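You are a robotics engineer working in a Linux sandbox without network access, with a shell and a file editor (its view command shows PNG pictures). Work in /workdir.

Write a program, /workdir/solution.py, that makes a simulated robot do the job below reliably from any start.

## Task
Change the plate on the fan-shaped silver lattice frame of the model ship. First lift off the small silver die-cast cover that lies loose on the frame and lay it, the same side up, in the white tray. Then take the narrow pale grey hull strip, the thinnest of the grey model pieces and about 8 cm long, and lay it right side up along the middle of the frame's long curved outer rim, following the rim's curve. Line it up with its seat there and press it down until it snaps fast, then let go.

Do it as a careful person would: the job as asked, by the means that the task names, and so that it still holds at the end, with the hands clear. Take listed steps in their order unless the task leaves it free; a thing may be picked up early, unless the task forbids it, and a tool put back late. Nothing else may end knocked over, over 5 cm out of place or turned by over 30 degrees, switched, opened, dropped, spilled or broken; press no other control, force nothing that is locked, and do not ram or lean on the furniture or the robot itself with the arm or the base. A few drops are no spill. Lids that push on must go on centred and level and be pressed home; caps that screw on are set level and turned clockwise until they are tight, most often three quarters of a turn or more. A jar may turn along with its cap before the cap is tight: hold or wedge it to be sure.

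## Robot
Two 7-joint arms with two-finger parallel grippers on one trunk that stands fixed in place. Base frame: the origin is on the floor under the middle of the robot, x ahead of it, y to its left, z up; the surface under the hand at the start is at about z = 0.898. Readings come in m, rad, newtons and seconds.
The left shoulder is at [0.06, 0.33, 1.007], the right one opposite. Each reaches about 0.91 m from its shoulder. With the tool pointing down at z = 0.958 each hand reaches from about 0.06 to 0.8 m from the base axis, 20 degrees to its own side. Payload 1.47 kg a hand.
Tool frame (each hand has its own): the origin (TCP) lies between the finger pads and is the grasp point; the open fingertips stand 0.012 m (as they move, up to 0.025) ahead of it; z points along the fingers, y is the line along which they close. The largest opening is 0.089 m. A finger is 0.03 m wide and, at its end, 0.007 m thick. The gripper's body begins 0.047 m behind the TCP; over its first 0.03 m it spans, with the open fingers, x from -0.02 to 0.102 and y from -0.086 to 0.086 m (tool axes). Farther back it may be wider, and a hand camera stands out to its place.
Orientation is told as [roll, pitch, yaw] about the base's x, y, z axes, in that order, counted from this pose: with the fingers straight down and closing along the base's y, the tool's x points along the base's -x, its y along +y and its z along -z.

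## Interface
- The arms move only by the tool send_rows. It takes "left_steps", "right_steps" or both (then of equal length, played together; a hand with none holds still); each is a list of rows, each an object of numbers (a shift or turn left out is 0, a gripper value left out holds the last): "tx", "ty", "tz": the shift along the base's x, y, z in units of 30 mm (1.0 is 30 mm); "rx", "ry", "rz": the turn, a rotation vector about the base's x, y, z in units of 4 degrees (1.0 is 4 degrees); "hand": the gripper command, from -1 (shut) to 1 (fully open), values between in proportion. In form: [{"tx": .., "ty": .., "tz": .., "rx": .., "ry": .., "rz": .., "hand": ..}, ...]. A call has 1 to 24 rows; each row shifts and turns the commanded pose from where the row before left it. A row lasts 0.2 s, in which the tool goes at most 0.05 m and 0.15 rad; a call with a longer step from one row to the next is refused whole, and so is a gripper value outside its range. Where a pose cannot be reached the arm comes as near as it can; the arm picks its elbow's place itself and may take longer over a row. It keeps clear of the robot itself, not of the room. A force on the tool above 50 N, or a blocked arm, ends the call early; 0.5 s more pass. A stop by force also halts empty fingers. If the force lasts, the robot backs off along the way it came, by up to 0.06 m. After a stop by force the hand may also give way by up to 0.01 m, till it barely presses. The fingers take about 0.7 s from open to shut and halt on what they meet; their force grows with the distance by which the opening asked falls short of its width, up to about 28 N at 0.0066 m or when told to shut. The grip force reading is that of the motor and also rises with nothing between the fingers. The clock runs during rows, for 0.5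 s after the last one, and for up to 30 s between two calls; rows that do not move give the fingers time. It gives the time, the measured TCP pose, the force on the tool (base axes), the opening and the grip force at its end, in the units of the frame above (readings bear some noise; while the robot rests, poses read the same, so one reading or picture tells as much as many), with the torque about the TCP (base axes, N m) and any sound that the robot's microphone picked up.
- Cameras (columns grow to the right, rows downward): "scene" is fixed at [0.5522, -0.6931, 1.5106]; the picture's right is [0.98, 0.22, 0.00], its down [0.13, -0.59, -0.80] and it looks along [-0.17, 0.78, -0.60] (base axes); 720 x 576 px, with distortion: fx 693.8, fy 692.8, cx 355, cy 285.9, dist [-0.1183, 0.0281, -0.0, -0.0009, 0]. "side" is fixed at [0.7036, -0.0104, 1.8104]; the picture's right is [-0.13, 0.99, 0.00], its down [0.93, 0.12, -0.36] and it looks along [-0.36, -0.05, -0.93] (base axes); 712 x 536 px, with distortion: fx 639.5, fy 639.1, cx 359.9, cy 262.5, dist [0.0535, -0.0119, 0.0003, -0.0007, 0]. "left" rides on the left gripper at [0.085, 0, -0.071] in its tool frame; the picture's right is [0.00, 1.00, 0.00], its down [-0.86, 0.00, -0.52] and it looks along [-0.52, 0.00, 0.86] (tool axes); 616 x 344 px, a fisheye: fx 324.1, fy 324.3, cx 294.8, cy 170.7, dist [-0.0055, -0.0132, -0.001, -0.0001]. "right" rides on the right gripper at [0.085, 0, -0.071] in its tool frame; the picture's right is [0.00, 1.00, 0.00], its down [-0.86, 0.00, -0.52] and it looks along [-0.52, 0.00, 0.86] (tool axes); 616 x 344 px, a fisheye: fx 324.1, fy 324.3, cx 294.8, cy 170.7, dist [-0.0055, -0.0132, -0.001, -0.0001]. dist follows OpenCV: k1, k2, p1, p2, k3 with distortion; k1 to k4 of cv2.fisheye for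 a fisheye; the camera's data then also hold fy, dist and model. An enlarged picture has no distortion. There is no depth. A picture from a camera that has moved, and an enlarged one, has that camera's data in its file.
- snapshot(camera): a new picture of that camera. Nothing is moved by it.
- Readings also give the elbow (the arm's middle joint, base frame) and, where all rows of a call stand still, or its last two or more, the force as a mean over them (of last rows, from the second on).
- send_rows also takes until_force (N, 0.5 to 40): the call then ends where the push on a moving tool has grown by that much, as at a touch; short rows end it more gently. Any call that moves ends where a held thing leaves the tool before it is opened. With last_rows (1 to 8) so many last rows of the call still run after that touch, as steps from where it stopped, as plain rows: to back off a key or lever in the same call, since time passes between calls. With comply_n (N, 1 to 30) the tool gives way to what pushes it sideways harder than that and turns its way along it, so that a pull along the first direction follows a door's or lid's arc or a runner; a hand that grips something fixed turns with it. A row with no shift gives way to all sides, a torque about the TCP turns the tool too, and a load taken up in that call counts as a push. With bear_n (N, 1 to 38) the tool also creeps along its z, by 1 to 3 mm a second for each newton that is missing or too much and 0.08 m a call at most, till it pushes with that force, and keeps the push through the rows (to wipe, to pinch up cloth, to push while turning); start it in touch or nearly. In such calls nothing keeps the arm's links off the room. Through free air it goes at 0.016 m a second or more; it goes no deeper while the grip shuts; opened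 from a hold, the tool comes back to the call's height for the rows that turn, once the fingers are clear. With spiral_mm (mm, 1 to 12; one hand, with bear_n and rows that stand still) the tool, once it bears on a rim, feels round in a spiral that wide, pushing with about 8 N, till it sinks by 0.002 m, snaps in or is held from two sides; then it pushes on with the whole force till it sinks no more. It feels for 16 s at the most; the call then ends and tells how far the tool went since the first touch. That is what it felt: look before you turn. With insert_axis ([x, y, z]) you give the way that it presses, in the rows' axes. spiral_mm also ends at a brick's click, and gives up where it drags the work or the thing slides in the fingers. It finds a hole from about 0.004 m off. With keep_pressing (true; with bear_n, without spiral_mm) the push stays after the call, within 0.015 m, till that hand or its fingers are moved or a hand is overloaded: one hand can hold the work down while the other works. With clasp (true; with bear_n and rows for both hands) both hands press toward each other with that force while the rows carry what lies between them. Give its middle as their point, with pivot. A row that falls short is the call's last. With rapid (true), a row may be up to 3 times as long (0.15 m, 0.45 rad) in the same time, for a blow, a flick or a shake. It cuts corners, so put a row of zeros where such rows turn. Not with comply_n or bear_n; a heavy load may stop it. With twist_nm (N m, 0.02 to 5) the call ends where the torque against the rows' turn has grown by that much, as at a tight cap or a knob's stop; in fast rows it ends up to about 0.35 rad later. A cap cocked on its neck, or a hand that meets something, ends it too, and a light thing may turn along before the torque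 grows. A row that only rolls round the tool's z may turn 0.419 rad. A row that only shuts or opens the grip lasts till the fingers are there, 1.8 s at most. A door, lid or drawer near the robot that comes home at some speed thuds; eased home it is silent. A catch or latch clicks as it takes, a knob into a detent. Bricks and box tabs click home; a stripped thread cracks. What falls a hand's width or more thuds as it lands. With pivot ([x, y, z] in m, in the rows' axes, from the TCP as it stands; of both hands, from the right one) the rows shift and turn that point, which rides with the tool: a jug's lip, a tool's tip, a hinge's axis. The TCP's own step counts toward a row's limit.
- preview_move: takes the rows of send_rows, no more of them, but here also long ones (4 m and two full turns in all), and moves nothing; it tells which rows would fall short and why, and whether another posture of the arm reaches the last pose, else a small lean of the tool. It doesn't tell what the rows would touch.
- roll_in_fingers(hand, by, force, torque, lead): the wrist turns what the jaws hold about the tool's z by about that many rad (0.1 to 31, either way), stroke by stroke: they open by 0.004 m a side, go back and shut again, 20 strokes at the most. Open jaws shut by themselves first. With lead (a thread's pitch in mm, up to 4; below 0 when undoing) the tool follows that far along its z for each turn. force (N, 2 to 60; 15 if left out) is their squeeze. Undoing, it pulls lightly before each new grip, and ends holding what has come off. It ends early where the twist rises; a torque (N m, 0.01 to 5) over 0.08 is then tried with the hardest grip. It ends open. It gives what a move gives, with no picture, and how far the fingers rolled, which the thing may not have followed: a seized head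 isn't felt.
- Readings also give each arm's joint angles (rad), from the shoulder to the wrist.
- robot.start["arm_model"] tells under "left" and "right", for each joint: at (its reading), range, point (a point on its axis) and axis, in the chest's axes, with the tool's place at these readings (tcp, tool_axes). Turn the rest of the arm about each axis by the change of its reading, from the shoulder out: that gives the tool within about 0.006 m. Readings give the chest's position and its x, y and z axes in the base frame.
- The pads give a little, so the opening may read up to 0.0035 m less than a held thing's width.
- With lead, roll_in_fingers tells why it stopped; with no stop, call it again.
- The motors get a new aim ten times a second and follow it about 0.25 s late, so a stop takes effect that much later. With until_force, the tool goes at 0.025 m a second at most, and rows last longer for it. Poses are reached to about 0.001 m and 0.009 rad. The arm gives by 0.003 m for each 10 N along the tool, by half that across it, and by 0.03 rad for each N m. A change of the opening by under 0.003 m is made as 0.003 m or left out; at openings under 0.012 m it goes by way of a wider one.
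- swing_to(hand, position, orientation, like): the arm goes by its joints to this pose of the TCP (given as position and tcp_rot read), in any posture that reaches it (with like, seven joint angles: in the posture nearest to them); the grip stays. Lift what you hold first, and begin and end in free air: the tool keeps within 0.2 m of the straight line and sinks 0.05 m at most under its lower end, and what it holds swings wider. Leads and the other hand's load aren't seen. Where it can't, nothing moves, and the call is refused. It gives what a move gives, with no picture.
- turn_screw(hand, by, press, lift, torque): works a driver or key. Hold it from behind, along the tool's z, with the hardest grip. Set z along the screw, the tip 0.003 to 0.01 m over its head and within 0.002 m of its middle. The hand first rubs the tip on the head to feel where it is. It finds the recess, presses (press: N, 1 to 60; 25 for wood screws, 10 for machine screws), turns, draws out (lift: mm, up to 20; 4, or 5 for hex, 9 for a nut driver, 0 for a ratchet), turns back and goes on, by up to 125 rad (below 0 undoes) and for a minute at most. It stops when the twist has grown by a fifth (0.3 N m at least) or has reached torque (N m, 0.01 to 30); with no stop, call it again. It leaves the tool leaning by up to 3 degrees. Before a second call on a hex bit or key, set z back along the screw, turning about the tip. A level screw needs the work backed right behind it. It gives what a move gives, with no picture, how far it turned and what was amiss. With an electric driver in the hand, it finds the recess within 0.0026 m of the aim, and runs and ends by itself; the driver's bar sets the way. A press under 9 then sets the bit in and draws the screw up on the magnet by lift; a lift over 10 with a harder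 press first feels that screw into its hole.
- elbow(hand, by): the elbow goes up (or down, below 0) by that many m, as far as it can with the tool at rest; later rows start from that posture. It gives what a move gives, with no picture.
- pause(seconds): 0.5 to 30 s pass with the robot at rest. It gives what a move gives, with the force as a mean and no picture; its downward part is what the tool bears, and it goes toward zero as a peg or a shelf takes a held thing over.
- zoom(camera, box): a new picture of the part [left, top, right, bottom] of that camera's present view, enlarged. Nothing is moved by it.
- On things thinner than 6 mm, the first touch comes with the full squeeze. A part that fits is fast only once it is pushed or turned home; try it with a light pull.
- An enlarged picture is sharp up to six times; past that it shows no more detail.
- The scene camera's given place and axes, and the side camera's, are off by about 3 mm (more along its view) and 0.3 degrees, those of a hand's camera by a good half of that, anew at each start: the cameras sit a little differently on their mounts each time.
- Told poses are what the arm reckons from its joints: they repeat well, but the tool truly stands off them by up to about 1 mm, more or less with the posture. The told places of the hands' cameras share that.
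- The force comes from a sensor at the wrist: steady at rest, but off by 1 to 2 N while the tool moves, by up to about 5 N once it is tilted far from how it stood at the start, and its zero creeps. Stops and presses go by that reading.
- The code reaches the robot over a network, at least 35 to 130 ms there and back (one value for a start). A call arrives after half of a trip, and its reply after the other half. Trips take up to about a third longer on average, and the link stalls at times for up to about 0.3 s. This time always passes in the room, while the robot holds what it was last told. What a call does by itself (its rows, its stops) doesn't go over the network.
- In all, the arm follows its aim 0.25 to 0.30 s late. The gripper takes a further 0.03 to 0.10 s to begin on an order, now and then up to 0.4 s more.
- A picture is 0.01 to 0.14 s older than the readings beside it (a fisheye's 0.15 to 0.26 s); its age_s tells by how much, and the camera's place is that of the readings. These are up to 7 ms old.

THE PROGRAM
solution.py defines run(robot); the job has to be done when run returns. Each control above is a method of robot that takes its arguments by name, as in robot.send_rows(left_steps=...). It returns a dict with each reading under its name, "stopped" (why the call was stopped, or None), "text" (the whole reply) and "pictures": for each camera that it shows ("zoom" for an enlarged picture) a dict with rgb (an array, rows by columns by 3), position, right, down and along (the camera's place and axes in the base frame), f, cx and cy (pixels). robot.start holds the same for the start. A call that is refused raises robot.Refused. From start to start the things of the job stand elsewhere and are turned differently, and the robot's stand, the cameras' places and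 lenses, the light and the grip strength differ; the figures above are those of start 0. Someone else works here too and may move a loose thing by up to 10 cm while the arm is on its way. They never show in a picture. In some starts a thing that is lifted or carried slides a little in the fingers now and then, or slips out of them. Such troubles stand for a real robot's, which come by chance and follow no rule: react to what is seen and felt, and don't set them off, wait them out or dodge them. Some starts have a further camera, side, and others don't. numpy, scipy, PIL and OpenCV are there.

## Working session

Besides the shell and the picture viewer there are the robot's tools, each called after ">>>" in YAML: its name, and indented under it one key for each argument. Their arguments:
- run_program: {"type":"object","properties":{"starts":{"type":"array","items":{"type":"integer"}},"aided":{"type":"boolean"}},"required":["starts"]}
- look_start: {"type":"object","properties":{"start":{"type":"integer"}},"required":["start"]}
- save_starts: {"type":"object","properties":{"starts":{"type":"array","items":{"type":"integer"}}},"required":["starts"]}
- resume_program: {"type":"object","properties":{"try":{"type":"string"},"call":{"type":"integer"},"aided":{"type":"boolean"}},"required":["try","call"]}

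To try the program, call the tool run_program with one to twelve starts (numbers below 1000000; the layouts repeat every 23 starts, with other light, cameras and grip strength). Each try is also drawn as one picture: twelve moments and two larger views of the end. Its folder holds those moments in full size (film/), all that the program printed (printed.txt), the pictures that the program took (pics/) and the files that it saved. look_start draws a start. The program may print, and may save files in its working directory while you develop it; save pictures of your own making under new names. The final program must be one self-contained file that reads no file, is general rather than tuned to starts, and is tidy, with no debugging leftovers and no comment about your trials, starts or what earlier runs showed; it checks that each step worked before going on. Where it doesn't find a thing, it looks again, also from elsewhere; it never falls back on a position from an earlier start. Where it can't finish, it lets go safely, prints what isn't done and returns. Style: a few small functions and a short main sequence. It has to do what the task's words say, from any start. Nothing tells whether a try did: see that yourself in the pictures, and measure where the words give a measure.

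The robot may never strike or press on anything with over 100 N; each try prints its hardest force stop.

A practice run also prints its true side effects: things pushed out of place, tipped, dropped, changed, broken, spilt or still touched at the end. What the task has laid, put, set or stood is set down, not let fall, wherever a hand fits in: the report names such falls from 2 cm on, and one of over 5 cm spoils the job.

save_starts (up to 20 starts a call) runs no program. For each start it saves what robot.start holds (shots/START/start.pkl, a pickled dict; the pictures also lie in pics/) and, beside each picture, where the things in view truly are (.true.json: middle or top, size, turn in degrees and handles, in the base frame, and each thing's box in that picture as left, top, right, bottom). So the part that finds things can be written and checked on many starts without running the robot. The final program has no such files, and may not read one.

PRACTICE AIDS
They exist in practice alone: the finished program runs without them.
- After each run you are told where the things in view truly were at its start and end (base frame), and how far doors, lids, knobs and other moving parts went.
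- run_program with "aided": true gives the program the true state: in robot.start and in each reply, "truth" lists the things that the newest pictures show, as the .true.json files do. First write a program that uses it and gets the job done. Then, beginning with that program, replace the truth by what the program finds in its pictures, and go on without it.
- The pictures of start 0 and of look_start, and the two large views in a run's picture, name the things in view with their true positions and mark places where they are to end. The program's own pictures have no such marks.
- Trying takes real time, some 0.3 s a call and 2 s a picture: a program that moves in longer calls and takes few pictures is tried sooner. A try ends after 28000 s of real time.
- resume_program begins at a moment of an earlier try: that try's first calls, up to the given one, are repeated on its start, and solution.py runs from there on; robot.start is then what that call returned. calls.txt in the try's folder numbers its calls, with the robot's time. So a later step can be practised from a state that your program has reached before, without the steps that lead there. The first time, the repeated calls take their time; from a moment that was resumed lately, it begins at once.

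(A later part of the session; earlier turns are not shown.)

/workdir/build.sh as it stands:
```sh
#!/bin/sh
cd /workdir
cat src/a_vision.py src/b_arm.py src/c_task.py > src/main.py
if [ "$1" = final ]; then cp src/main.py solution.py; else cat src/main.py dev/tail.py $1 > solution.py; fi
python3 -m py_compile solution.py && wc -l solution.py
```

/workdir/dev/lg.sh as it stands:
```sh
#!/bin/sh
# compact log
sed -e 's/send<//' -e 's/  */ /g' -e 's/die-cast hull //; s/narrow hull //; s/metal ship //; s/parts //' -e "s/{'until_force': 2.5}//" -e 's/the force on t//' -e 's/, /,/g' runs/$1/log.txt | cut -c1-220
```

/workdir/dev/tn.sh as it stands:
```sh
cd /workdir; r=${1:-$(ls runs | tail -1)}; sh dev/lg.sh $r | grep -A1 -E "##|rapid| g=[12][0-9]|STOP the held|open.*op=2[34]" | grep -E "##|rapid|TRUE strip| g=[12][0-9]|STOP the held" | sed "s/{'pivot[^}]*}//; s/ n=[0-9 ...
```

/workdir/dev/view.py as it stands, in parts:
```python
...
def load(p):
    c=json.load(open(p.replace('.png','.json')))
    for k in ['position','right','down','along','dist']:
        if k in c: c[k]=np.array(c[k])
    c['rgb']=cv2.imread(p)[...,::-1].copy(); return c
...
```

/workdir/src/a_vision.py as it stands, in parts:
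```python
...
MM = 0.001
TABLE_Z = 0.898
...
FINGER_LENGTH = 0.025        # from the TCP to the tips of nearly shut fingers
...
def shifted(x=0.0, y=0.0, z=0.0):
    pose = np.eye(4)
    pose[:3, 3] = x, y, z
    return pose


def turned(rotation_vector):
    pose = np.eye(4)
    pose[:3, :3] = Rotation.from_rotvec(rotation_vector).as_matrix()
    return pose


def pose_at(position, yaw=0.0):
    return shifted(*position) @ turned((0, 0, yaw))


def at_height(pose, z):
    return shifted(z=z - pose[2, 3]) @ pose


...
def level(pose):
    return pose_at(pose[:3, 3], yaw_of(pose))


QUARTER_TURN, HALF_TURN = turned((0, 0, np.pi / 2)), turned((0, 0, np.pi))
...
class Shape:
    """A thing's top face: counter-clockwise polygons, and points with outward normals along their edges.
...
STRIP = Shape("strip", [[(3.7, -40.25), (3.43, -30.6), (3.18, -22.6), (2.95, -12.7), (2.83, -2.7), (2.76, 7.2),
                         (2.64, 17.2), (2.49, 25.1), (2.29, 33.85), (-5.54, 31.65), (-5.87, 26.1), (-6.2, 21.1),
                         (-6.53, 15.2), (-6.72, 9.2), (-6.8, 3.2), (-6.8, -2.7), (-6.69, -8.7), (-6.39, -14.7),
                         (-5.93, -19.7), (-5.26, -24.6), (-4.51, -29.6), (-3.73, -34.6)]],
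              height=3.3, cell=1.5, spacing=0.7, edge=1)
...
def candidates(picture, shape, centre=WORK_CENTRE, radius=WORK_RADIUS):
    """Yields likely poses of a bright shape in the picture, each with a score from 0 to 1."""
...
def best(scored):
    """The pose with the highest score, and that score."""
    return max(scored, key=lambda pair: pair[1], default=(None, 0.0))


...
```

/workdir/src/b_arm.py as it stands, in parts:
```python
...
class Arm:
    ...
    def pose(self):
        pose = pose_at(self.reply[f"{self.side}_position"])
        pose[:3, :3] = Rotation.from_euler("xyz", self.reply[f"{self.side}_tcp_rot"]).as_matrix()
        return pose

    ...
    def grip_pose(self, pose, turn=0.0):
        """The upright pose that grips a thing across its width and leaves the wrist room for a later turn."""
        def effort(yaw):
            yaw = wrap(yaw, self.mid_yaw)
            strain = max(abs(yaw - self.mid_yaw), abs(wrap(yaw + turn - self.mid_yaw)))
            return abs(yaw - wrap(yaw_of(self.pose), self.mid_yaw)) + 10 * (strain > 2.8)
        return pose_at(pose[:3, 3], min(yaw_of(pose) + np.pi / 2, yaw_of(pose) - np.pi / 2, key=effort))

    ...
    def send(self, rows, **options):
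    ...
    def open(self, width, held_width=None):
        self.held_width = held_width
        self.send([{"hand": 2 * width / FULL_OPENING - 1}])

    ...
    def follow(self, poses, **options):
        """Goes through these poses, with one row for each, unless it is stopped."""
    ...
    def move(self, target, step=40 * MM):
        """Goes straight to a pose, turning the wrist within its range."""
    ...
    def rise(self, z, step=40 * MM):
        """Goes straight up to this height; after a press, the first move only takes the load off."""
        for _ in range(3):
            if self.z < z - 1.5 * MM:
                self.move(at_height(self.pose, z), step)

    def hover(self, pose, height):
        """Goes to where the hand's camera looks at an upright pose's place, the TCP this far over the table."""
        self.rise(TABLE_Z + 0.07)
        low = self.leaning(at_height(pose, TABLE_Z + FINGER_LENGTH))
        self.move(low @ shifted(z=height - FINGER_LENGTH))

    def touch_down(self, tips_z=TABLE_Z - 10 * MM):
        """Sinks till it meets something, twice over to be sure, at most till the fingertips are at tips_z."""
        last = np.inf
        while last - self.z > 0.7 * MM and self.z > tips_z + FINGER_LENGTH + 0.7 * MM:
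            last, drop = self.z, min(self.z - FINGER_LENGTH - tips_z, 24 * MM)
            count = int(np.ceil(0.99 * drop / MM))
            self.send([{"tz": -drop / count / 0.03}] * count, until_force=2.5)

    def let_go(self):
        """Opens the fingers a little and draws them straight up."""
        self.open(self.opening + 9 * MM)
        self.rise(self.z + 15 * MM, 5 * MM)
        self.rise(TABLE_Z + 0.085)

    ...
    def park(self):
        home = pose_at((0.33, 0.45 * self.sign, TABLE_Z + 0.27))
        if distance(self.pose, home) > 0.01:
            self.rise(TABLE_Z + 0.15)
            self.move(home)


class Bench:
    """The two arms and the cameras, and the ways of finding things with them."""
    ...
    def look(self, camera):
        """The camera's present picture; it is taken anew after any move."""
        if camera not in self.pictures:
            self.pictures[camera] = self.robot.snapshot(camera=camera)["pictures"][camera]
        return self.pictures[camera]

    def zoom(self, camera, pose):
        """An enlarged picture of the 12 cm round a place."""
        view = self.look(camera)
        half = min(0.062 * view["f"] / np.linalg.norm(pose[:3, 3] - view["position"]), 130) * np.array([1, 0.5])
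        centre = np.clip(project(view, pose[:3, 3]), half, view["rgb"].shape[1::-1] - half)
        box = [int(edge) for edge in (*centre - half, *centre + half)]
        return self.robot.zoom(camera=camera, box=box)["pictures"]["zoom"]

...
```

```bash
cd /workdir && sh dev/tn.sh 044_start32; echo ------; sh dev/tn.sh 041_start34 | head -60; cat shots/0/pics/000_scene.true.json | python3 -c "
import json,sys
d=json.load(sys.stdin)
for t in (d if isinstance(d,list) else d.get('things',d)):
    if 'strip' in str(t) or 'frame' in str(t): print(t)
"
```

```text
## before ([0.399,0.148,0.899],-90.0,0)
open p=[398.6,185.0,921.9] rot=[0.4,65.7,90.1] F=[-0.5,2.4,0.1] op=8.4 g=21    ([0.399,0.148,0.899],-88.0,0)
turn_over  p=[397.8,170.4,963.1] rot=[-0.6,-46.3,90.5] F=[0.3,-0.5,-1.4] op=8.4 g=15    ([0.399,0.206,0.938],85.0,114)
move p=[398.8,146.3,956.0] rot=[0.4,-33.5,89.7] F=[0.4,-0.4,0.8] op=8.4 g=16    ([0.399,0.184,0.928],87.0,128)
move p=[398.8,124.8,946.6] rot=[-0.1,-20.5,89.8] F=[0.3,-0.2,-0.3] op=8.4 g=15    ([0.4,0.165,0.919],87.0,148)
move p=[397.8,102.9,936.1] rot=[0.2,-7.9,89.7] F=[0.2,0.6,-0.1] op=8.4 g=14    ([0.399,0.141,0.909],88.0,164)   ([0.4,0.139,0.899],85.0,178) 
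## after ([0.4,0.139,0.899],85.0,178) 
## before ([0.4,0.139,0.899],85.0,178)
open p=[402.9,176.4,921.9] rot=[-0.1,65.6,85.2] F=[-0.5,2.5,-0.3] op=7.9 g=22    ([0.4,0.139,0.899],89.0,178)
turn_over  p=[401.8,161.5,970.2] rot=[-0.2,-38.4,85.6] F=[0.4,0.2,0.0] op=7.7 g=6 STOP the held thing left the tool   ([0.405,0.188,0.934],-136.0,86)
move p=[399.2,135.9,956.8] rot=[-0.1,-33.6,85.4] F=[-0.6,-2.3,2.7] op=0.7 g=16    ([0.406,0.174,0.928],-104.0,56)
move p=[397.5,117.2,944.3] rot=[0.1,-20.5,85.2] F=[-0.1,0.3,-0.6] op=6.0 g=0 STOP the held thing left the tool   ([0.406,0.165,0.918],-96.0,37)
move p=[397.8,110.7,942.0] rot=[0.3,-17.2,85.1] F=[0.2,0.5,-0.4] op=6.0 g=0 STOP the held thing left the tool   ([0.406,0.163,0.914],-95.0,28)   ([0.411,0.164,0.911],-86.0,28) 
## after ([0.416,0.164,0.899],-83.0,0) 
## before ([0.416,0.164,0.899],-83.0,0)
open p=[410.0,201.5,922.0] rot=[0.0,65.9,98.0] F=[-0.7,3.0,0.0] op=8.4 g=21    ([0.416,0.164,0.899],-80.0,0)
turn_over  p=[413.1,184.7,964.0] rot=[-0.8,-46.2,98.1] F=[0.1,-0.1,-1.2] op=8.4 g=20    ([0.41,0.219,0.937],92.0,111)
move p=[415.5,163.2,955.6] rot=[0.3,-33.7,97.3] F=[-0.1,-1.1,1.3] op=8.4 g=16    ([0.412,0.202,0.927],94.0,129)
move p=[419.4,141.3,946.0] rot=[0.1,-20.6,97.8] F=[-0.1,0.4,-0.2] op=8.4 g=15    ([0.415,0.182,0.918],96.0,149)
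move p=[420.7,120.1,936.6] rot=[-0.3,-7.6,97.8] F=[-0.3,0.6,-0.1] op=8.4 g=16    ([0.416,0.159,0.91],96.0,163)   ([0.418,0.157,0.899],93.0,178) 
## after ([0.418,0.157,0.899],93.0,178) 
## before ([0.418,0.157,0.899],93.0,178)
open p=[414.8,194.0,921.8] rot=[0.5,66.1,93.9] F=[-0.9,2.8,0.0] op=7.9 g=22    ([0.418,0.157,0.899],98.0,178)
turn_over  p=[416.3,178.5,962.7] rot=[0.1,-46.2,93.4] F=[0.2,0.0,-1.5] op=0.7 g=14    ([0.418,0.214,0.936],-99.0,72) 
## missed 
## before ([0.423,0.186,0.899],-84.0,0)
open p=[418.1,223.0,921.8] rot=[0.0,65.9,95.9] F=[-0.3,3.2,0.1] op=8.4 g=21    ([0.422,0.186,0.899],-83.0,0)
turn_over  p=[419.2,207.6,963.9] rot=[-0.1,-46.0,96.3] F=[-0.1,0.2,-1.4] op=8.4 g=16    ([0.416,0.243,0.937],93.0,114)
move p=[423.2,183.8,955.7] rot=[0.2,-33.7,95.6] F=[-0.2,0.3,-0.6] op=8.4 g=15    ([0.419,0.223,0.927],95.0,129)
move p=[423.5,162.5,946.6] rot=[-0.3,-20.4,95.7] F=[-0.3,0.2,-0.3] op=8.4 g=15    ([0.421,0.203,0.918],93.0,148)
move p=[427.1,142.9,936.2] rot=[0.4,-8.0,95.6] F=[-0.1,0.5,-0.2] op=8.4 g=15    ([0.424,0.182,0.909],94.0,164)   ([0.427,0.18,0.899],90.0,178) 
## after ([0.427,0.18,0.899],90.0,178) 
## before ([0.427,0.18,0.899],90.0,178)
open p=[425.6,217.1,922.0] rot=[1.1,66.0,91.3] F=[-0.8,2.6,0.1] op=7.9 g=22    ([0.427,0.18,0.899],96.0,178)
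turn_over  p=[426.3,201.3,963.5] rot=[-0.1,-46.1,90.7] F=[0.2,0.3,-1.1] op=7.9 g=22    ([0.427,0.236,0.937],-105.0,69)
move p=[426.5,178.7,955.9] rot=[-0.4,-33.1,90.4] F=[0.1,0.4,-0.9] op=6.5 g=0 STOP the held thing left the tool   ([0.43,0.214,0.928],-96.0,59) 
## after ([0.43,0.2,0.899],-95.0,0)
slips 4
------

open p=[436.6,24.8,921.5] rot=[-0.1,65.8,-86.5] F=[-0.7,-0.5,2.9] op=7.6 g=22    ([0.432,0.065,0.899],-79.0,179)
turn_over  p=[429.0,132.2,977.7] rot=[0.2,-28.2,-86.6] F=[-0.5,-0.2,-0.2] op=7.6 g=22    ([0.429,0.108,0.939],13.0,89)
slips 0
{'name': 'metal ship frame', 'centre': [0.42, -0.1, 0.903], 'size': [0.289, 0.188, 0.012], 'yaw': -90.0, 'tilt': 0, 'foot_top_z': [0.898, 0.909], 'box': [267, 311, 433, 485]}
{'name': 'narrow hull strip', 'centre': [0.349, 0.148, 0.899], 'size': [0.074, 0.01, 0.003], 'yaw': -90.0, 'tilt': 0, 'foot_top_z': [0.897, 0.901], 'box': [339, 249, 354, 276]}
{'name': 'port frame screw', 'centre': [0.339, -0.056, 0.913], 'moves': 'turns', 'axis': [0.0, 0.0, -1.0], 'pivot': [0.339, -0.056, 0.912], 'now': -0.0, 'shut_open': [0.0, 3240.0]}
{'name': 'starboard frame screw', 'centre': [0.339, -0.144, 0.913], 'moves': 'turns', 'axis': [0.0, 0.0, -1.0], 'pivot': [0.339, -0.144, 0.912], 'now': -0.0, 'shut_open': [0.0, 3240.0], 'box': [279, 387, 284, 392]}
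{'name': 'strip of black tape', 'centre': [0.549, -0.211, 0.9], 'size': [0.156, 0.022, 0.0], 'yaw': -90.0, 'tilt': 0, 'foot_top_z': [0.9, 0.901], 'box': [429, 417, 466, 534]}
```

```bash
cd /workdir && ls runs/044_start32 runs/044_start32/pics runs/044_start32/film; ls runs/040_start34/pics; cat runs/044_start32/solution.py 2>/dev/null | tail -50
```

```text
runs/044_start32:
calls.txt
film
film.png
log.txt
pics
printed.txt
solution.py

runs/044_start32/film:
00_55s.png
01_68s.png
02_80s.png
03_91s.png
04_103s.png
05_115s.png
06_122s.png
07_138s.png
08_154s.png
09_172s.png
10_193s.png
11_205s.png

runs/044_start32/pics:
054_left.json
054_left.png
057_left.json
057_left.png
058_zoom.json
058_zoom.png
075_left.json
075_left.png
078_left.json
078_left.png
079_zoom.json
079_zoom.png
096_left.json
096_left.png
099_left.json
099_left.png
100_zoom.json
100_zoom.png
115_left.json
115_left.png
119_left.json
119_left.png
120_zoom.json
120_zoom.png
134_left.json
134_left.png
137_left.json
137_left.png
138_zoom.json
138_zoom.png
154_left.json
154_left.png
157_left.json
157_left.png
158_zoom.json
158_zoom.png
000_left.json
000_left.png
000_right.json
000_right.png
000_scene.json
000_scene.png
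000_side.json
000_side.png
005_right.json
005_right.png
009_right.json
009_right.png
021_right.json
021_right.png
032_scene.json
032_scene.png
033_right.json
033_right.png
034_left.json
034_left.png
035_side.json
035_side.png
041_scene.json
041_scene.png
042_right.json
042_right.png
043_left.json
043_left.png
044_side.json
044_side.png
048_right.json
048_right.png
049_scene.json
049_scene.png
050_left.json
050_left.png
051_side.json
051_side.png
052_zoom.json
052_zoom.png
055_scene.json
055_scene.png
056_right.json
056_right.png
057_left.json
057_left.png
058_side.json
058_side.png
062_right.json
062_right.png
063_zoom.json
063_zoom.png
080_scene.json
080_scene.png
081_right.json
081_right.png
082_left.json
082_left.png
083_side.json
083_side.png
084_zoom.json
084_zoom.png
085_zoom.json
085_zoom.png
086_zoom.json
086_zoom.png
087_zoom.json
087_zoom.png
089_zoom.json
089_zoom.png
090_zoom.json
090_zoom.png
093_scene.json
093_scene.png
094_right.json
094_right.png
095_left.json
095_left.png
096_side.json
096_side.png
097_zoom.json
097_zoom.png
101_right.json
101_right.png
102_zoom.json
102_zoom.png
117_scene.json
117_scene.png
118_right.json
118_right.png
119_left.json
119_left.png
120_side.json
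120_side.png
121_zoom.json
121_zoom.png
122_zoom.json
122_zoom.png
123_zoom.json
123_zoom.png
124_zoom.json
124_zoom.png
125_zoom.json
125_zoom.png
126_zoom.json
126_zoom.png
131_scene.json
131_scene.png
132_right.json
132_right.png
133_left.json
133_left.png
134_side.json
134_side.png
135_zoom.json
135_zoom.png
136_zoom.json
136_zoom.png
137_zoom.json
137_zoom.png
138_zoom.json
138_zoom.png
139_zoom.json
139_zoom.png
140_zoom.json
140_zoom.png
143_scene.json
143_scene.png
144_right.json
144_right.png
145_left.json
145_left.png
146_side.json
146_side.png
147_zoom.json
147_zoom.png
152_right.json
152_right.png
153_zoom.json
153_zoom.png
160_scene.json
160_scene.png
161_right.json
161_right.png
162_left.json
162_left.png
163_side.json
163_side.png
164_zoom.json
164_zoom.png
167_right.json
167_right.png
168_zoom.json
168_zoom.png
175_scene.json
175_scene.png
176_right.json
176_right.png
177_left.json
177_left.png
178_side.json
178_side.png
179_zoom.json
179_zoom.png
182_right.json
182_right.png
183_zoom.json
183_zoom.png
190_scene.json
190_scene.png
191_right.json
191_right.png
192_left.json
192_left.png
193_side.json
193_side.png
194_zoom.json
194_zoom.png
197_right.json
197_right.png
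198_zoom.json
198_zoom.png
205_scene.json
205_scene.png
206_right.json
206_right.png
207_left.json
207_left.png
208_side.json
208_side.png
209_zoom.json
209_zoom.png
212_right.json
212_right.png
213_zoom.json
213_zoom.png
220_scene.json
220_scene.png
221_right.json
221_right.png
222_left.json
222_left.png
223_side.json
223_side.png
224_zoom.json
224_zoom.png
227_right.json
227_right.png
228_zoom.json
228_zoom.png
235_scene.json
235_scene.png
236_right.json
236_right.png
237_left.json
237_left.png
238_side.json
238_side.png
239_zoom.json
239_zoom.png
240_zoom.json
240_zoom.png
241_zoom.json
241_zoom.png
242_zoom.json
242_zoom.png
243_zoom.json
243_zoom.png
244_zoom.json
244_zoom.png
247_scene.json
247_scene.png
248_right.json
248_right.png
249_left.json
249_left.png
250_side.json
250_side.png
251_zoom.json
251_zoom.png
252_zoom.json
252_zoom.png
253_zoom.json
253_zoom.png
254_zoom.json
254_zoom.png
255_zoom.json
255_zoom.png
256_zoom.json
256_zoom.png
258_scene.json
258_scene.png
259_right.json
259_right.png
260_left.json
260_left.png
261_side.json
261_side.png
262_zoom.json
262_zoom.png
267_right.json
267_right.png
268_zoom.json
268_zoom.png
274_scene.json
274_scene.png
275_right.json
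275_right.png
276_left.json
276_left.png
277_side.json
277_side.png
278_zoom.json
278_zoom.png
279_zoom.json
279_zoom.png
280_zoom.json
280_zoom.png
281_zoom.json
281_zoom.png
282_zoom.json
282_zoom.png
283_zoom.json
283_zoom.png
286_scene.json
286_scene.png
287_right.json
287_right.png
288_left.json
288_left.png
289_side.json
289_side.png
290_zoom.json
290_zoom.png
291_zoom.json
291_zoom.png
292_zoom.json
292_zoom.png
293_zoom.json
293_zoom.png
294_zoom.json
294_zoom.png
295_zoom.json
295_zoom.png
298_right.json
298_right.png
299_zoom.json
299_zoom.png
306_scene.json
306_scene.png
307_right.json
307_right.png
308_left.json
308_left.png
309_side.json
309_side.png
310_zoom.json
310_zoom.png
311_zoom.json
311_zoom.png
312_zoom.json
312_zoom.png
313_zoom.json
313_zoom.png
314_zoom.json
314_zoom.png
315_zoom.json
315_zoom.png
318_scene.json
318_scene.png
319_right.json
319_right.png
320_left.json
320_left.png
321_side.json
321_side.png
322_zoom.json
322_zoom.png
323_zoom.json
323_zoom.png
324_zoom.json
324_zoom.png
325_zoom.json
325_zoom.png
326_zoom.json
326_zoom.png
327_zoom.json
327_zoom.png
329_scene.json
329_scene.png
330_right.json
330_right.png
331_left.json
331_left.png
332_side.json
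332_side.png
333_zoom.json
333_zoom.png
337_right.json
337_right.png
338_zoom.json
338_zoom.png
345_scene.json
345_scene.png
346_right.json
346_right.png
347_left.json
347_left.png
348_side.json
348_side.png
349_zoom.json
349_zoom.png
352_right.json
352_right.png
353_zoom.json
353_zoom.png
            if l.startswith('Not done'): print(l)
        print('slips',buf.getvalue().count('left the tool'))

UNDER=Shape("under",[STRIP.polygons[0][::-1]*(-1000,1000)],height=2.5,cell=1.5,spacing=0.7,edge=1)
import pickle
def _bench(robot):
    st=pickle.load(open('/workdir/shots/0/start.pkl','rb'))
    s=dict(robot.start); s['arm_model']=st['arm_model']; s['pictures']={k:None for k in ('scene','left','right')}
    robot.start=s
    b=Bench(robot); b.pictures.clear(); return b
def pitched(angle):
    pose = np.eye(4); pose[:3, :3] = Rotation.from_euler("y", angle).as_matrix(); return pose
CORNER = shifted(x=15 * MM, z=-FINGER_LENGTH)
def turn_over(arm, strip, toward, side=1, end_h=16, end_b=-8):
    middle = strip @ shifted(x=2 * MM * side, y=-3 * MM)
    hand = level(max((middle @ QUARTER_TURN, middle @ QUARTER_TURN @ HALF_TURN), key=lambda p: p[:2, 0] @ toward))
    def tilted(along, height, angle):
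        return at_height(hand, TABLE_Z + height * MM) @ shifted(x=along * MM) @ pitched(np.radians(angle)) @ np.linalg.inv(CORNER)
    arm.open(18 * MM)
    arm.move(tilted(22, 40, 66))
    arm.move(tilted(22, 8, 66), 10 * MM)
    arm.touch_down()
    arm.grip(8.5 * MM, 3 * MM)
    pivot = (arm.pose @ CORNER)[:3, 3] - 59 * MM * hand[:3, 0] - arm.pose[:3, 3]
    row = dict(zip(("tx", "ty", "tz", "rx", "ry", "rz"), map(float, [*(hand[:3, :3] @ (110, 0, 4)) / 30 / 14, *-hand[:3, 1] * 2])))
    arm.send([row] * 14, pivot=[float(v) for v in pivot])
    arm.held_width=None
    a,b=np.array([51,59,-46]),np.array([-25,end_h,end_b])
    for t in (1/3,2/3,1):
        arm.move(tilted(*(a+t*(b-a))), 8 * MM)
    arm.open(24 * MM)
    arm.move(at_height(level(arm.pose), TABLE_Z + 0.1))
def truth(bench):
    bench.look('left')
    return _SEEN['narrow hull strip']
def _run(robot):
    bench=_bench(robot); bench.arms[1].park(); bench.arms[0].hover(pose_at((0.4,0.15,0.9),np.pi/2),0.12)
    for k in range(6):
        c,yaw,tilt=truth(bench)
        strip=pose_at(c,np.radians(yaw+90)); arm=bench.nearer_arm(pose_at((0.4,0.2,0.9)))
        arm.open(24*MM); arm.hover(arm.grip_pose(strip),0.058)
        z=bench.zoom(arm.side, strip)
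        a,b=(best(candidates(z, sh, strip[:2, 3], 0.075)) for sh in (STRIP,UNDER))
        seen,side=(b[0],1) if tilt>90 else (a[0],-1)
        try:
            print('   ## before',_SEEN['narrow hull strip'])
            turn_over(arm,seen,np.array([0,1.]),side=side)
            print('   ## after',_SEEN['narrow hull strip'])
        except Missed:
            print('   ## missed'); arm.let_go(); arm.move(at_height(level(arm.pose), TABLE_Z + 0.14))
```

```bash
cd /workdir && sh dev/tn.sh 045_start32 | cut -c1-200; ls runs/045_start32/pics/*.png | tr '\n' ' ' | sed 's/runs.045_start32.pics.//g'
```

```text
## before ([0.399,0.148,0.899],-90.0,0) 
## blunt
open p=[397.7,186.7,921.9] rot=[-0.2,65.9,90.0] F=[-0.5,2.5,0.1] op=8.4 g=22    ([0.398,0.148,0.899],-88.0,0)
follow {'rapid': True} p=[398.2,104.5,936.2] rot=[0.3,-8.0,89.9] F=[0.0,-0.1,0.1] op=8.4 g=16    ([0.399,0.144,0.91],88.0,163)   ([0.401,0.142,0.899],85.0,178) 
## after ([0.401,0.142,0.899],85.0,178) 
## before ([0.401,0.142,0.899],85.0,178) 
## pointed
open p=[403.0,179.0,921.9] rot=[-0.2,65.9,85.2] F=[-0.5,2.8,-0.2] op=7.9 g=21    ([0.4,0.142,0.899],90.0,178)
follow {'rapid': True} p=[402.9,160.1,966.2] rot=[-0.7,-42.5,86.1] F=[0.2,0.2,-0.8] op=5.3 g=0 STOP the held thing lef   ([0.402,0.229,0.899],96.0,175) 
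## missed 
## before ([0.402,0.229,0.899],96.0,178) 
## pointed
open p=[397.2,266.3,922.0] rot=[0.2,66.0,96.4] F=[-0.4,2.8,-0.1] op=7.9 g=22    ([0.401,0.229,0.899],100.0,178)
follow {'rapid': True} p=[400.1,242.9,962.8] rot=[0.2,-40.6,96.3] F=[0.1,-0.1,-0.7] op=5.3 g=0 STOP the held thing lef   ([0.385,0.316,0.899],108.0,0) 
## missed 
## before ([0.385,0.316,0.899],108.0,0) 
## blunt
open p=[397.8,278.1,921.9] rot=[-0.5,65.7,-72.0] F=[-0.1,0.0,-2.3] op=8.4 g=22    ([0.384,0.316,0.899],109.0,0)
follow {'rapid': True} p=[370.7,356.4,937.4] rot=[0.2,-7.7,-71.4] F=[-0.9,0.7,0.3] op=8.4 g=16    ([0.383,0.318,0.91],-73.0,163)   ([0.38,0.318,0.899],-74.0,178) 
## after ([0.38,0.318,0.899],-74.0,178) 
## before ([0.38,0.318,0.899],-74.0,178) 
## pointed
open p=[392.2,280.7,921.8] rot=[-0.2,66.0,-74.2] F=[0.0,-0.4,-1.6] op=7.7 g=22    ([0.38,0.319,0.899],-70.0,179)
follow {'rapid': True} p=[393.4,278.0,976.3] rot=[0.0,9.5,-74.3] F=[-0.6,0.6,-0.7] op=6.0 g=0 STOP the held thing left   ([0.379,0.301,0.899],-84.0,178) 
## missed 
## before ([0.379,0.301,0.899],-84.0,178) 
## blunt
open p=[377.2,339.1,921.8] rot=[0.2,66.1,95.4] F=[-0.3,2.8,0.2] op=8.4 g=21    ([0.379,0.301,0.899],-87.0,178)
follow {'rapid': True} p=[376.7,340.2,978.4] rot=[-0.1,6.4,95.3] F=[-0.4,1.7,-0.3] op=5.3 g=0 STOP the held thing left   ([0.358,0.329,0.899],-105.0,0) 
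## missed 
## before ([0.358,0.329,0.899],-105.0,0) 
## pointed
open p=[347.8,291.5,921.6] rot=[0.1,65.9,-105.1] F=[0.2,0.4,-1.0] op=7.7 g=22    ([0.357,0.33,0.899],-107.0,0)
follow {'rapid': True} p=[351.5,306.3,967.9] rot=[0.4,-44.4,-105.1] F=[-0.4,2.0,0.1] op=5.5 g=0 STOP the held thing le   ([0.341,0.248,0.899],-138.0,178) 
## missed 
## before ([0.341,0.248,0.899],-138.0,178) 
## pointed
open p=[313.4,220.9,921.9] rot=[-0.1,65.8,-138.4] F=[0.0,1.2,0.1] op=7.7 g=22    ([0.341,0.248,0.899],-133.0,178)
follow {'rapid': True} p=[375.6,275.6,936.8] rot=[-0.2,-8.0,-138.1] F=[-0.4,1.0,-0.3] op=6.0 g=0 STOP the held thing l   ([0.334,0.241,0.903],42.0,90) 
## missed
slips 6
054_left.png 057_left.png 058_zoom.png 071_left.png 074_left.png 075_zoom.png 090_left.png 093_left.png 094_zoom.png 109_left.png 112_left.png 113_zoom.png 126_left.png 130_left.png 131_zoom.png 143_left.png 147_left.png 148_zoom.png 162_left.png 165_left.png 166_zoom.png 180_left.png 183_left.png 184_zoom.png 
```

View /workdir/runs/044_start32/pics/079_zoom.png

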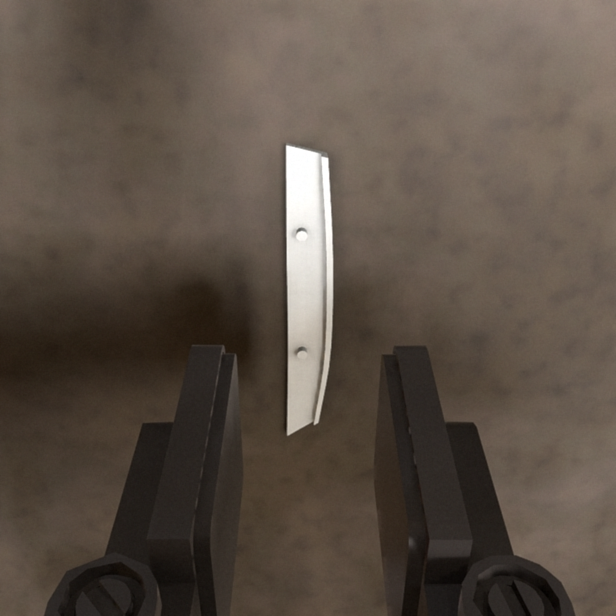

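```bash
cd /workdir && cat > dev/x_turn.py <<'EOF'

UNDER=Shape("under",[STRIP.polygons[0][::-1]*(-1000,1000)],height=2.5,cell=1.5,spacing=0.7,edge=1)
import pickle
def _bench(robot):
    st=pickle.load(open('/workdir/shots/0/start.pkl','rb'))
    s=dict(robot.start); s['arm_model']=st['arm_model']; s['pictures']={k:None for k in ('scene','left','right')}
    robot.start=s
    b=Bench(robot); b.pictures.clear(); return b
CORNER = shifted(x=15 * MM, z=-FINGER_LENGTH)
def turn_over(arm, strip, end, x, opening, shut, along=22, push=0):
    middle = strip @ shifted(x=x * MM, y=-3 * MM)
    hand = level(middle @ turned((0, 0, end * np.pi / 2)))
    def tilted(along, height, angle):
        return at_height(hand, TABLE_Z + height * MM) @ shifted(x=along * MM) @ turned((0, np.radians(angle), 0)) @ np.linalg.inv(CORNER)
    arm.open(opening * MM)
    arm.move(tilted(along, 40, 66))
    arm.move(tilted(along, 8, 66), 10 * MM)
    arm.touch_down()
    if push: arm.send([{"tz": -push * MM / 0.03}])
    z=(arm.pose@CORNER)[2,3]-TABLE_Z
    arm.open(shut * MM); g=arm.opening
    r = along + 37
    swing = [(-37 + a + r * np.cos(np.radians(a)), a / 16 + r * np.sin(np.radians(a)), 66 - a) for a in range(8, 113, 8)]
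    arm.follow([tilted(*w) for w in [*swing, *np.linspace(swing[-1], (-25, 16, -8), 12)[1:]]])
    st=arm.reply['stopped']; p=np.degrees(arm.reply[arm.side+'_tcp_rot'][1])
    arm.open(24 * MM)
    arm.move(at_height(level(arm.pose), TABLE_Z + 0.1))
    return 'z=%.1f grip=%.1f %s'%(z*1000,g*1000,'ESC@%.0f'%p if st else 'held')
def truth(bench):
    bench.look('left')
    return _SEEN['narrow hull strip']
VARIANTS={'blunt':dict(end=1,x=2,opening=18,shut=5.5),'blunt+push':dict(end=1,x=2,opening=18,shut=5.5,push=0.6),
 'lip':dict(end=1,x=5.3,opening=7,shut=0,along=25),'lipP':dict(end=-1,x=5,opening=7,shut=0)}
TRIALS=['lip','blunt+push','lip','blunt+push','lip','blunt+push']
def _run(robot):
    bench=_bench(robot); bench.arms[1].park(); bench.arms[0].hover(pose_at((0.4,0.15,0.9),np.pi/2),0.12)
    todo=list(TRIALS)
    for k in range(2*len(TRIALS)+2):
        c,yaw,tilt=truth(bench)
        strip=pose_at(c,np.radians(yaw+90)); arm=bench.arms[0]
        arm.open(24*MM); arm.hover(arm.grip_pose(strip),0.058)
        z=bench.zoom(arm.side, strip)
        a,b=(best(candidates(z, sh, strip[:2, 3], 0.075)) for sh in (STRIP,UNDER))
        if tilt>120:
            if not todo: break
            name=todo.pop(0); v=dict(VARIANTS[name]); seen=b[0]
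            if (seen[:3,1]*v['end'])[1]<-2: name+='*'
            r=turn_over(arm,seen,**v)
        else:
            if not todo: break
            name='  setup'; r=turn_over(arm,a[0],1,-2,18,5.5)
        print('## %s %s: %s -> %s'%(name,r,(c,yaw,tilt),truth(bench)))
        if name=='  setup' and truth(bench)[2]>120:
            c,yaw,tilt=truth(bench)
EOF
./build.sh dev/x_turn.py
```

```text
773 solution.py
```

>>> resume_program:
  try: "040_start32"
  call: 36
  aided: true

```text
start 32: the program ran to its end; ended at 211 s after 114 calls; force stops 0; side effects: spine strip tipped; picture: runs/046_start32/film.png
truly, at the start (base frame, m): die-cast hull cover middle [0.48, -0.101, 0.912], turned -90.0 degrees; parts tray top [0.67, -0.05, 0.903], turned -90.0 degrees; metal ship frame middle [0.449, -0.1, 0.903], turned -90.0 degrees; narrow hull strip middle [0.399, 0.148, 0.899], turned -90.0 degrees; strip of black tape middle [0.599, -0.211, 0.9], turned -90.0 degrees; tweezers middle [0.646, 0.08, 0.905], turned -21.0 degrees; tweezers leg middle [0.641, 0.088, 0.905], turned to -0.0 degrees (shut 0.0, open 5.0); phone middle [0.645, 0.243, 0.906], turned -96.0 degrees; cable clip middle [0.607, 0.355, 0.906], turned -62.0 degrees; nipper handle middle [0.661, -0.227, 0.904], turned to -0.0 degrees (shut 0.0, open 16.0); parts tray middle [0.67, -0.05, 0.91], turned -90.0 degrees; measuring cup middle [0.714, 0.11, 0.916], turned -90.0 degrees; computer mouse middle [0.661, -0.337, 0.918], turned -78.0 degrees; wooden stick middle [0.723, 0.127, 0.911], turned 141.0 degrees; sprue nippers middle [0.707, -0.23, 0.904], turned -106.0 degrees; long screwdriver middle [0.693, 0.146, 0.904], turned 156.0 degrees
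truly, at the end (base frame, m): die-cast hull cover middle [0.669, -0.045, 0.909], turned -92.0 degrees; parts tray top [0.67, -0.05, 0.903], turned -90.0 degrees; metal ship frame middle [0.449, -0.099, 0.903], turned -90.0 degrees; narrow hull strip middle [0.383, -0.01, 0.899], turned -159.0 degrees; port frame screw middle [0.369, -0.054, 0.913], turned to 0.0 degrees (shut 0.0, open 3240.0); starboard frame screw middle [0.369, -0.143, 0.913], turned to 0.0 degrees (shut 0.0, open 3240.0); tweezers middle [0.646, 0.08, 0.905], turned -21.0 degrees; tweezers leg middle [0.641, 0.088, 0.905], turned to -0.0 degrees (shut 0.0, open 5.0); parts tray middle [0.67, -0.05, 0.91], turned -90.0 degrees; strip of black tape middle [0.599, -0.211, 0.9], turned -90.0 degrees; measuring cup middle [0.714, 0.11, 0.916], turned -90.0 degrees; nipper handle middle [0.661, -0.227, 0.904], turned to -0.0 degrees (shut 0.0, open 16.0); model holder stand middle [0.61, -0.492, 0.93], turned -90.0 degrees; wooden stick middle [0.723, 0.127, 0.911], turned 141.0 degrees; phone middle [0.645, 0.243, 0.906], turned -96.0 degrees; long screwdriver middle [0.693, 0.146, 0.904], turned 156.0 degrees
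truly, parts that move: tweezers leg turns from 0 (shut) to 5 (open) degrees: -0 at the start, -0 to -0 on the way, -0 at the end; nipper handle turns from 0 (shut) to 16 (open) degrees: -0 at the start, -0 to -0 on the way, -0 at the end; torch button slides from 0 (shut) to 2 (open) mm: -0 at the start, -0 to -0 on the way, -0 at the end; work light key slides from 0 (shut) to 1 (open) mm: -0 at the start, -0 to -0 on the way, -0 at the end; camera record key slides from 0 (shut) to 1 (open) mm: -0 at the start, -0 to -0 on the way, -0 at the end; starboard frame screw turns from 0 (shut) to 3240 (open) degrees: 0 at the start, 0 to 0 on the way, 0 at the end; port frame screw turns from 0 (shut) to 3240 (open) degrees: 0 at the start, 0 to 0 on the way, 0 at the end; remote number 6 key slides from 0 (shut) to 1 (open) mm: -0 at the start, -0 to -0 on the way, -0 at the end
slips 4
```

```bash
cd /workdir && r=$(ls runs | tail -1); grep '##' runs/$r/log.txt; tail -3 runs/$r/printed.txt
```

```text
##   setup z=-0.2 grip=8.4 held: ([0.399, 0.148, 0.899], -90.0, 0) -> ([0.403, 0.142, 0.899], 88.0, 178)
## lip z=0.9 grip=1.2 ESC@16: ([0.403, 0.142, 0.899], 88.0, 178) -> ([0.41, 0.121, 0.899], 73.0, 178)
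## blunt+push z=-0.1 grip=8.4 ESC@-36: ([0.41, 0.121, 0.899], 73.0, 178) -> ([0.394, 0.024, 0.899], 40.0, 178)
## lip z=0.8 grip=0.0 ESC@46: ([0.394, 0.024, 0.899], 40.0, 178) -> ([0.393, 0.023, 0.899], 44.0, 178)
## blunt+push z=0.2 grip=8.4 ESC@-28: ([0.393, 0.023, 0.899], 44.0, 178) -> ([0.383, -0.01, 0.899], -159.0, 178)
## lip z=8.9 grip=0.0 held: ([0.383, -0.01, 0.899], -159.0, 178) -> ([0.383, -0.01, 0.899], -159.0, 178)
## blunt+push z=8.9 grip=6.0 held: ([0.383, -0.01, 0.899], -159.0, 178) -> ([0.383, -0.01, 0.899], -159.0, 178)
slips 4
```

```bash
cd /workdir && sed -n 30,75p runs/046_start32/calls.txt | cut -c1-100; sh dev/lg.sh 046_start32 | head -60 | cut -c1-150
```

```text
30 50.2 s send_rows
31 50.2 s snapshot
32 50.5 s snapshot
33 52.6 s snapshot
34 54.1 s snapshot
35 55.0 s zoom
36 59.2 s send_rows
37 60.0 s send_rows
38 60.8 s send_rows
39 61.6 s send_rows
40 65.4 s send_rows
41 68.5 s send_rows
42 68.6 s snapshot
43 69.8 s send_rows
44 70.9 s send_rows
45 70.9 s snapshot
46 71.0 s zoom
47 72.4 s send_rows
48 74.8 s send_rows
49 76.2 s send_rows
50 78.9 s send_rows
51 79.9 s send_rows
52 81.1 s send_rows
53 86.5 s send_rows
54 87.3 s send_rows
55 88.3 s send_rows
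56 89.4 s send_rows
57 89.4 s snapshot
58 90.2 s send_rows
59 91.2 s send_rows
60 91.3 s snapshot
61 91.4 s zoom
62 92.8 s send_rows
63 98.2 s send_rows
64 100.2 s send_rows
65 101.6 s send_rows
66 104.3 s send_rows
67 105.6 s send_rows
68 106.6 s send_rows
69 108.4 s send_rows
70 109.6 s send_rows
71 110.6 s send_rows
72 110.6 s snapshot
73 111.5 s send_rows
74 112.5 s send_rows
75 112.5 s snapshot
 TRUE cover ([0.669,-0.045,0.909],-92.0,0)
 TRUE tray ([0.67,-0.05],-90.0)
 TRUE frame ([0.449,-0.1,0.903],-90.0,0)
 1 60.0 R follow n=1 p=[667.3,-47.2,1023.1] rot=[0.2,0.1,-89.9] F=[0.1,-0.1,-0.1] op=24.5 g=0 
 2 60.8 R follow n=1 p=[666.3,-48.0,1025.6] rot=[0.2,0.1,-89.9] F=[0.0,0.4,0.1] op=24.5 g=0 
 3 61.6 R follow n=1 p=[665.3,-48.7,1029.4] rot=[0.2,0.1,-89.9] F=[0.2,0.2,0.1] op=24.5 g=0 
 4 65.4 R follow n=14 p=[329.3,-451.1,1168.1] rot=[0.1,-0.2,0.1] F=[-0.3,0.1,0.1] op=24.5 g=0 
 TRUE strip ([0.399,0.148,0.899],-90.0,0)
 5 68.5 L follow n=12 p=[399.5,149.7,1017.7] rot=[0.0,0.0,90.0] F=[0.1,0.6,-0.1] op=88.8 g=0 
 6 snapshot {'camera': 'left'}
 7 69.8 L open n=1 p=[399.4,149.7,1017.4] rot=[0.0,0.1,90.0] F=[0.1,0.5,-0.2] op=24.0 g=0 
 8 70.9 L follow n=2 p=[399.8,148.0,955.8] rot=[0.0,0.0,90.1] F=[0.1,0.6,-0.1] op=23.5 g=0 
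 9 snapshot {'camera': 'left'}
 10 zoom {'camera': 'left','box': [167,120,427,250]}
 findZ strip (400.8 150.6 902.3 | -0.03 -0.01 -0.04) 0.95 0.00
 findZ under (400.9 147.2 902.1 | -0.02 -0.00 -178.14) 0.74 0.00
 11 72.4 L open n=1 p=[399.6,148.0,956.0] rot=[0.0,0.1,90.0] F=[-0.1,0.8,-0.2] op=18.0 g=0 
 12 74.8 L follow n=9 p=[398.0,187.0,962.5] rot=[-0.1,65.8,90.0] F=[-0.2,2.6,0.1] op=17.5 g=0 
 13 76.2 L follow n=4 p=[398.6,185.7,929.3] rot=[-0.1,66.0,89.8] F=[-0.6,2.8,-0.4] op=17.5 g=0 
 14 78.9 L touch_down n=17  p=[399.3,185.7,921.7] rot=[-0.1,65.9,89.9] F=[-0.3,2.9,0.2] op=17.5 g=0 STOP  
 15 79.9 L touch_down n=9  p=[399.3,185.8,921.7] rot=[-0.1,65.9,89.9] F=[-0.6,2.8,0.2] op=17.5 g=0 STOP  
 16 81.1 L open n=1 p=[399.3,185.8,921.7] rot=[-0.1,65.9,89.9] F=[-0.3,2.7,0.0] op=8.4 g=20 
 TRUE strip ([0.399,0.148,0.899],-89.0,0)
 17 86.5 L follow n=24 p=[398.8,110.4,940.3] rot=[0.2,-11.3,90.1] F=[0.4,-0.1,0.7] op=8.4 g=20 
 TRUE strip ([0.399,0.151,0.913],89.0,158)
 18 87.3 L follow n=1 p=[398.7,105.1,937.1] rot=[0.2,-7.8,89.9] F=[0.0,0.3,-0.3] op=8.4 g=20 
 TRUE strip ([0.399,0.144,0.91],89.0,163)
 19 88.3 L open n=1 p=[398.8,105.0,937.2] rot=[0.2,-7.7,89.9] F=[0.2,0.6,-0.1] op=24.5 g=0 
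 TRUE strip ([0.403,0.142,0.899],88.0,178)
 20 89.4 L follow n=2 p=[398.3,105.2,997.2] rot=[-0.1,-0.2,89.9] F=[0.0,0.8,-0.1] op=24.5 g=0 
 21 snapshot {'camera': 'left'}
## setup z=-0.2 grip=8.4 held: ([0.399,0.148,0.899],-90.0,0) -> ([0.403,0.142,0.899],88.0,178)
 22 90.2 L open n=1 p=[398.4,104.8,997.5] rot=[-0.1,-0.2,89.9] F=[-0.3,0.7,-0.2] op=24.5 g=0 
 23 91.2 L follow n=2 p=[403.1,142.1,956.0] rot=[0.3,0.1,88.1] F=[-0.2,0.2,-0.2] op=24.5 g=0 
 24 snapshot {'camera': 'left'}
 25 zoom {'camera': 'left','box': [165,120,425,250]}
 findZ strip (404.4 140.7 902.5 | 0.00 -0.00 -3.60) 0.75 0.00
 findZ under (404.2 137.7 901.5 | 0.12 -0.02 178.31) 0.90 0.00
 26 92.8 L open n=1 p=[402.7,141.9,955.9] rot=[0.3,0.0,88.1] F=[-0.3,0.4,-0.1] op=7.2 g=0 
 27 98.2 L follow n=24 p=[398.4,108.3,961.2] rot=[-39.0,36.2,-145.3] F=[0.2,0.2,-1.1] op=7.2 g=0 
 28 100.2 L follow n=7 p=[397.2,98.9,962.4] rot=[0.0,66.0,-91.2] F=[0.2,-0.1,-1.8] op=7.2 g=0 
 29 101.6 L follow n=4 p=[397.6,99.1,929.8] rot=[-0.3,66.0,-92.1] F=[0.2,-0.3,-1.6] op=7.2 g=0 
 30 104.3 L touch_down n=17  p=[397.6,98.6,922.8] rot=[-0.3,66.0,-92.1] F=[0.2,-0.2,-0.8] op=7.2 g=0 STOP  
 TRUE strip ([0.403,0.142,0.899],88.0,177)
 31 105.6 L touch_down n=10  p=[397.6,98.6,922.8] rot=[-0.2,66.0,-92.1] F=[0.6,0.1,-0.4] op=7.2 g=0 STOP  
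 TRUE strip ([0.403,0.142,0.899],88.0,178)
 32 106.6 L open n=1 p=[397.1,99.0,922.9] rot=[-0.3,66.0,-92.1] F=[0.2,0.1,-1.5] op=1.2 g=23 
 TRUE strip ([0.403,0.142,0.899],87.0,176)
 33 108.4 L follow n=24 p=[398.5,95.5,976.2] rot=[0.1,15.7,-91.9] F=[0.0,0.6,-0.5] op=0.0 g=21 STOP the held thing left the tool; the commanded pose i
 TRUE strip ([0.41,0.121,0.899],73.0,178)
 34 109.6 L open n=1 p=[398.5,95.7,976.6] rot=[0.1,15.6,-91.8] F=[0.0,0.2,-0.4] op=24.0 g=0 
 35 110.6 L follow n=2 p=[398.6,95.6,997.4] rot=[0.3,0.0,-92.0] F=[-0.3,0.8,-0.3] op=24.0 g=0 
 36 snapshot {'camera': 'left'}
## lip z=0.9 grip=1.2 ESC@16: ([0.403,0.142,0.899],88.0,178) -> ([0.41,0.121,0.899],73.0,178)
 37 111.5 L open n=1 p=[398.3,95.7,998.3] rot=[0.3,0.0,-92.0] F=[-0.6,0.6,-0.3] op=24.0 g=0 
 38 112.5 L follow n=2 p=[410.6,121.0,955.3] rot=[-0.5,0.1,-106.7] F=[0.1,0.7,-0.3] op=24.0 g=0 
 39 snapshot {'camera': 'left'}
 40 zoom {'camera': 'left','box': [163,119,423,249]}
 findZ strip (412.7 119.9 901.8 | 0.01 0.00 -18.29) 0.69 0.00
 findZ under (411.5 116.0 901.1 | -0.12 -0.01 163.53) 0.91 0.00
```

```bash
cd /workdir && cat > dev/x_first.py <<'EOF'

UNDER=Shape("under",[STRIP.polygons[0][::-1]*(-1000,1000)],height=2.5,cell=1.5,spacing=0.7,edge=1)
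import pickle
def _bench(robot):
    st=pickle.load(open('/workdir/shots/0/start.pkl','rb'))
    s=dict(robot.start); s['arm_model']=st['arm_model']; s['pictures']={k:None for k in ('scene','left','right')}
    robot.start=s
    b=Bench(robot); b.pictures.clear(); return b
def truth(bench):
    bench.look('left')
    return _SEEN['narrow hull strip']
def trial(bench, arm, strip, x, y, across, opening, shut, up=0):
    spot = strip @ shifted(x=x * MM, y=y * MM)
    hand = arm.grip_pose(spot if across else spot @ QUARTER_TURN)
    arm.open(opening * MM)
    arm.move(at_height(hand, TABLE_Z + FINGER_LENGTH + 12 * MM))
    arm.touch_down()
    if up: arm.send([{"tz": up * MM / 0.03}])
    low=arm.pose; out=['z=%.1f'%((arm.tips[2]-TABLE_Z)*1000)]
    def note(s): out.append('%s %.1f%s'%(s,arm.opening*1000,' ESC' if arm.reply['stopped'] else ''))
    arm.open(shut * MM); note('grip')
    arm.rise(arm.z+15*MM,4*MM); note('lift'); high=arm.pose
    arm.send([{}]*24); note('wait')
    tips=high@shifted(z=-FINGER_LENGTH)
    arm.move(shifted(z=10*MM)@tips@turned((0,1.2,0))@shifted(z=FINGER_LENGTH)); note('pitch')
    arm.send([{}]*24); note('wait')
    arm.move(high); note('back'); out.append(str(truth(bench)))
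    arm.touch_down(); arm.let_go()
    return ', '.join(out)
VARIANTS={'pegs':dict(x=0,y=0,across=False,opening=42,shut=28),
 'lip':dict(x=5.3,y=33,across=True,opening=7,shut=0),
 'peglip':dict(x=3,y=8,across=True,opening=18,shut=4,up=2),
 'plain':dict(x=2,y=0,across=True,opening=18,shut=6,up=-0.6)}
TRIALS=['pegs','pegs','lip','lip','peglip','peglip','plain','plain']
def _run(robot):
    bench=_bench(robot); arm=bench.arms[0]
    for name in TRIALS:
        c,yaw,tilt=truth(bench)
        if tilt<120: break
        strip=pose_at(c,np.radians(yaw+90))
        arm.open(24*MM); arm.hover(arm.grip_pose(strip),0.058)
        seen,_=best(candidates(bench.zoom(arm.side, strip), UNDER, strip[:2, 3], 0.075))
        r=trial(bench,arm,level(seen),**VARIANTS[name])
        print('## %s %s: %s -> %s'%(name,r,(c,yaw,tilt),truth(bench)))
EOF
./build.sh dev/x_first.py
```

```text
763 solution.py
```

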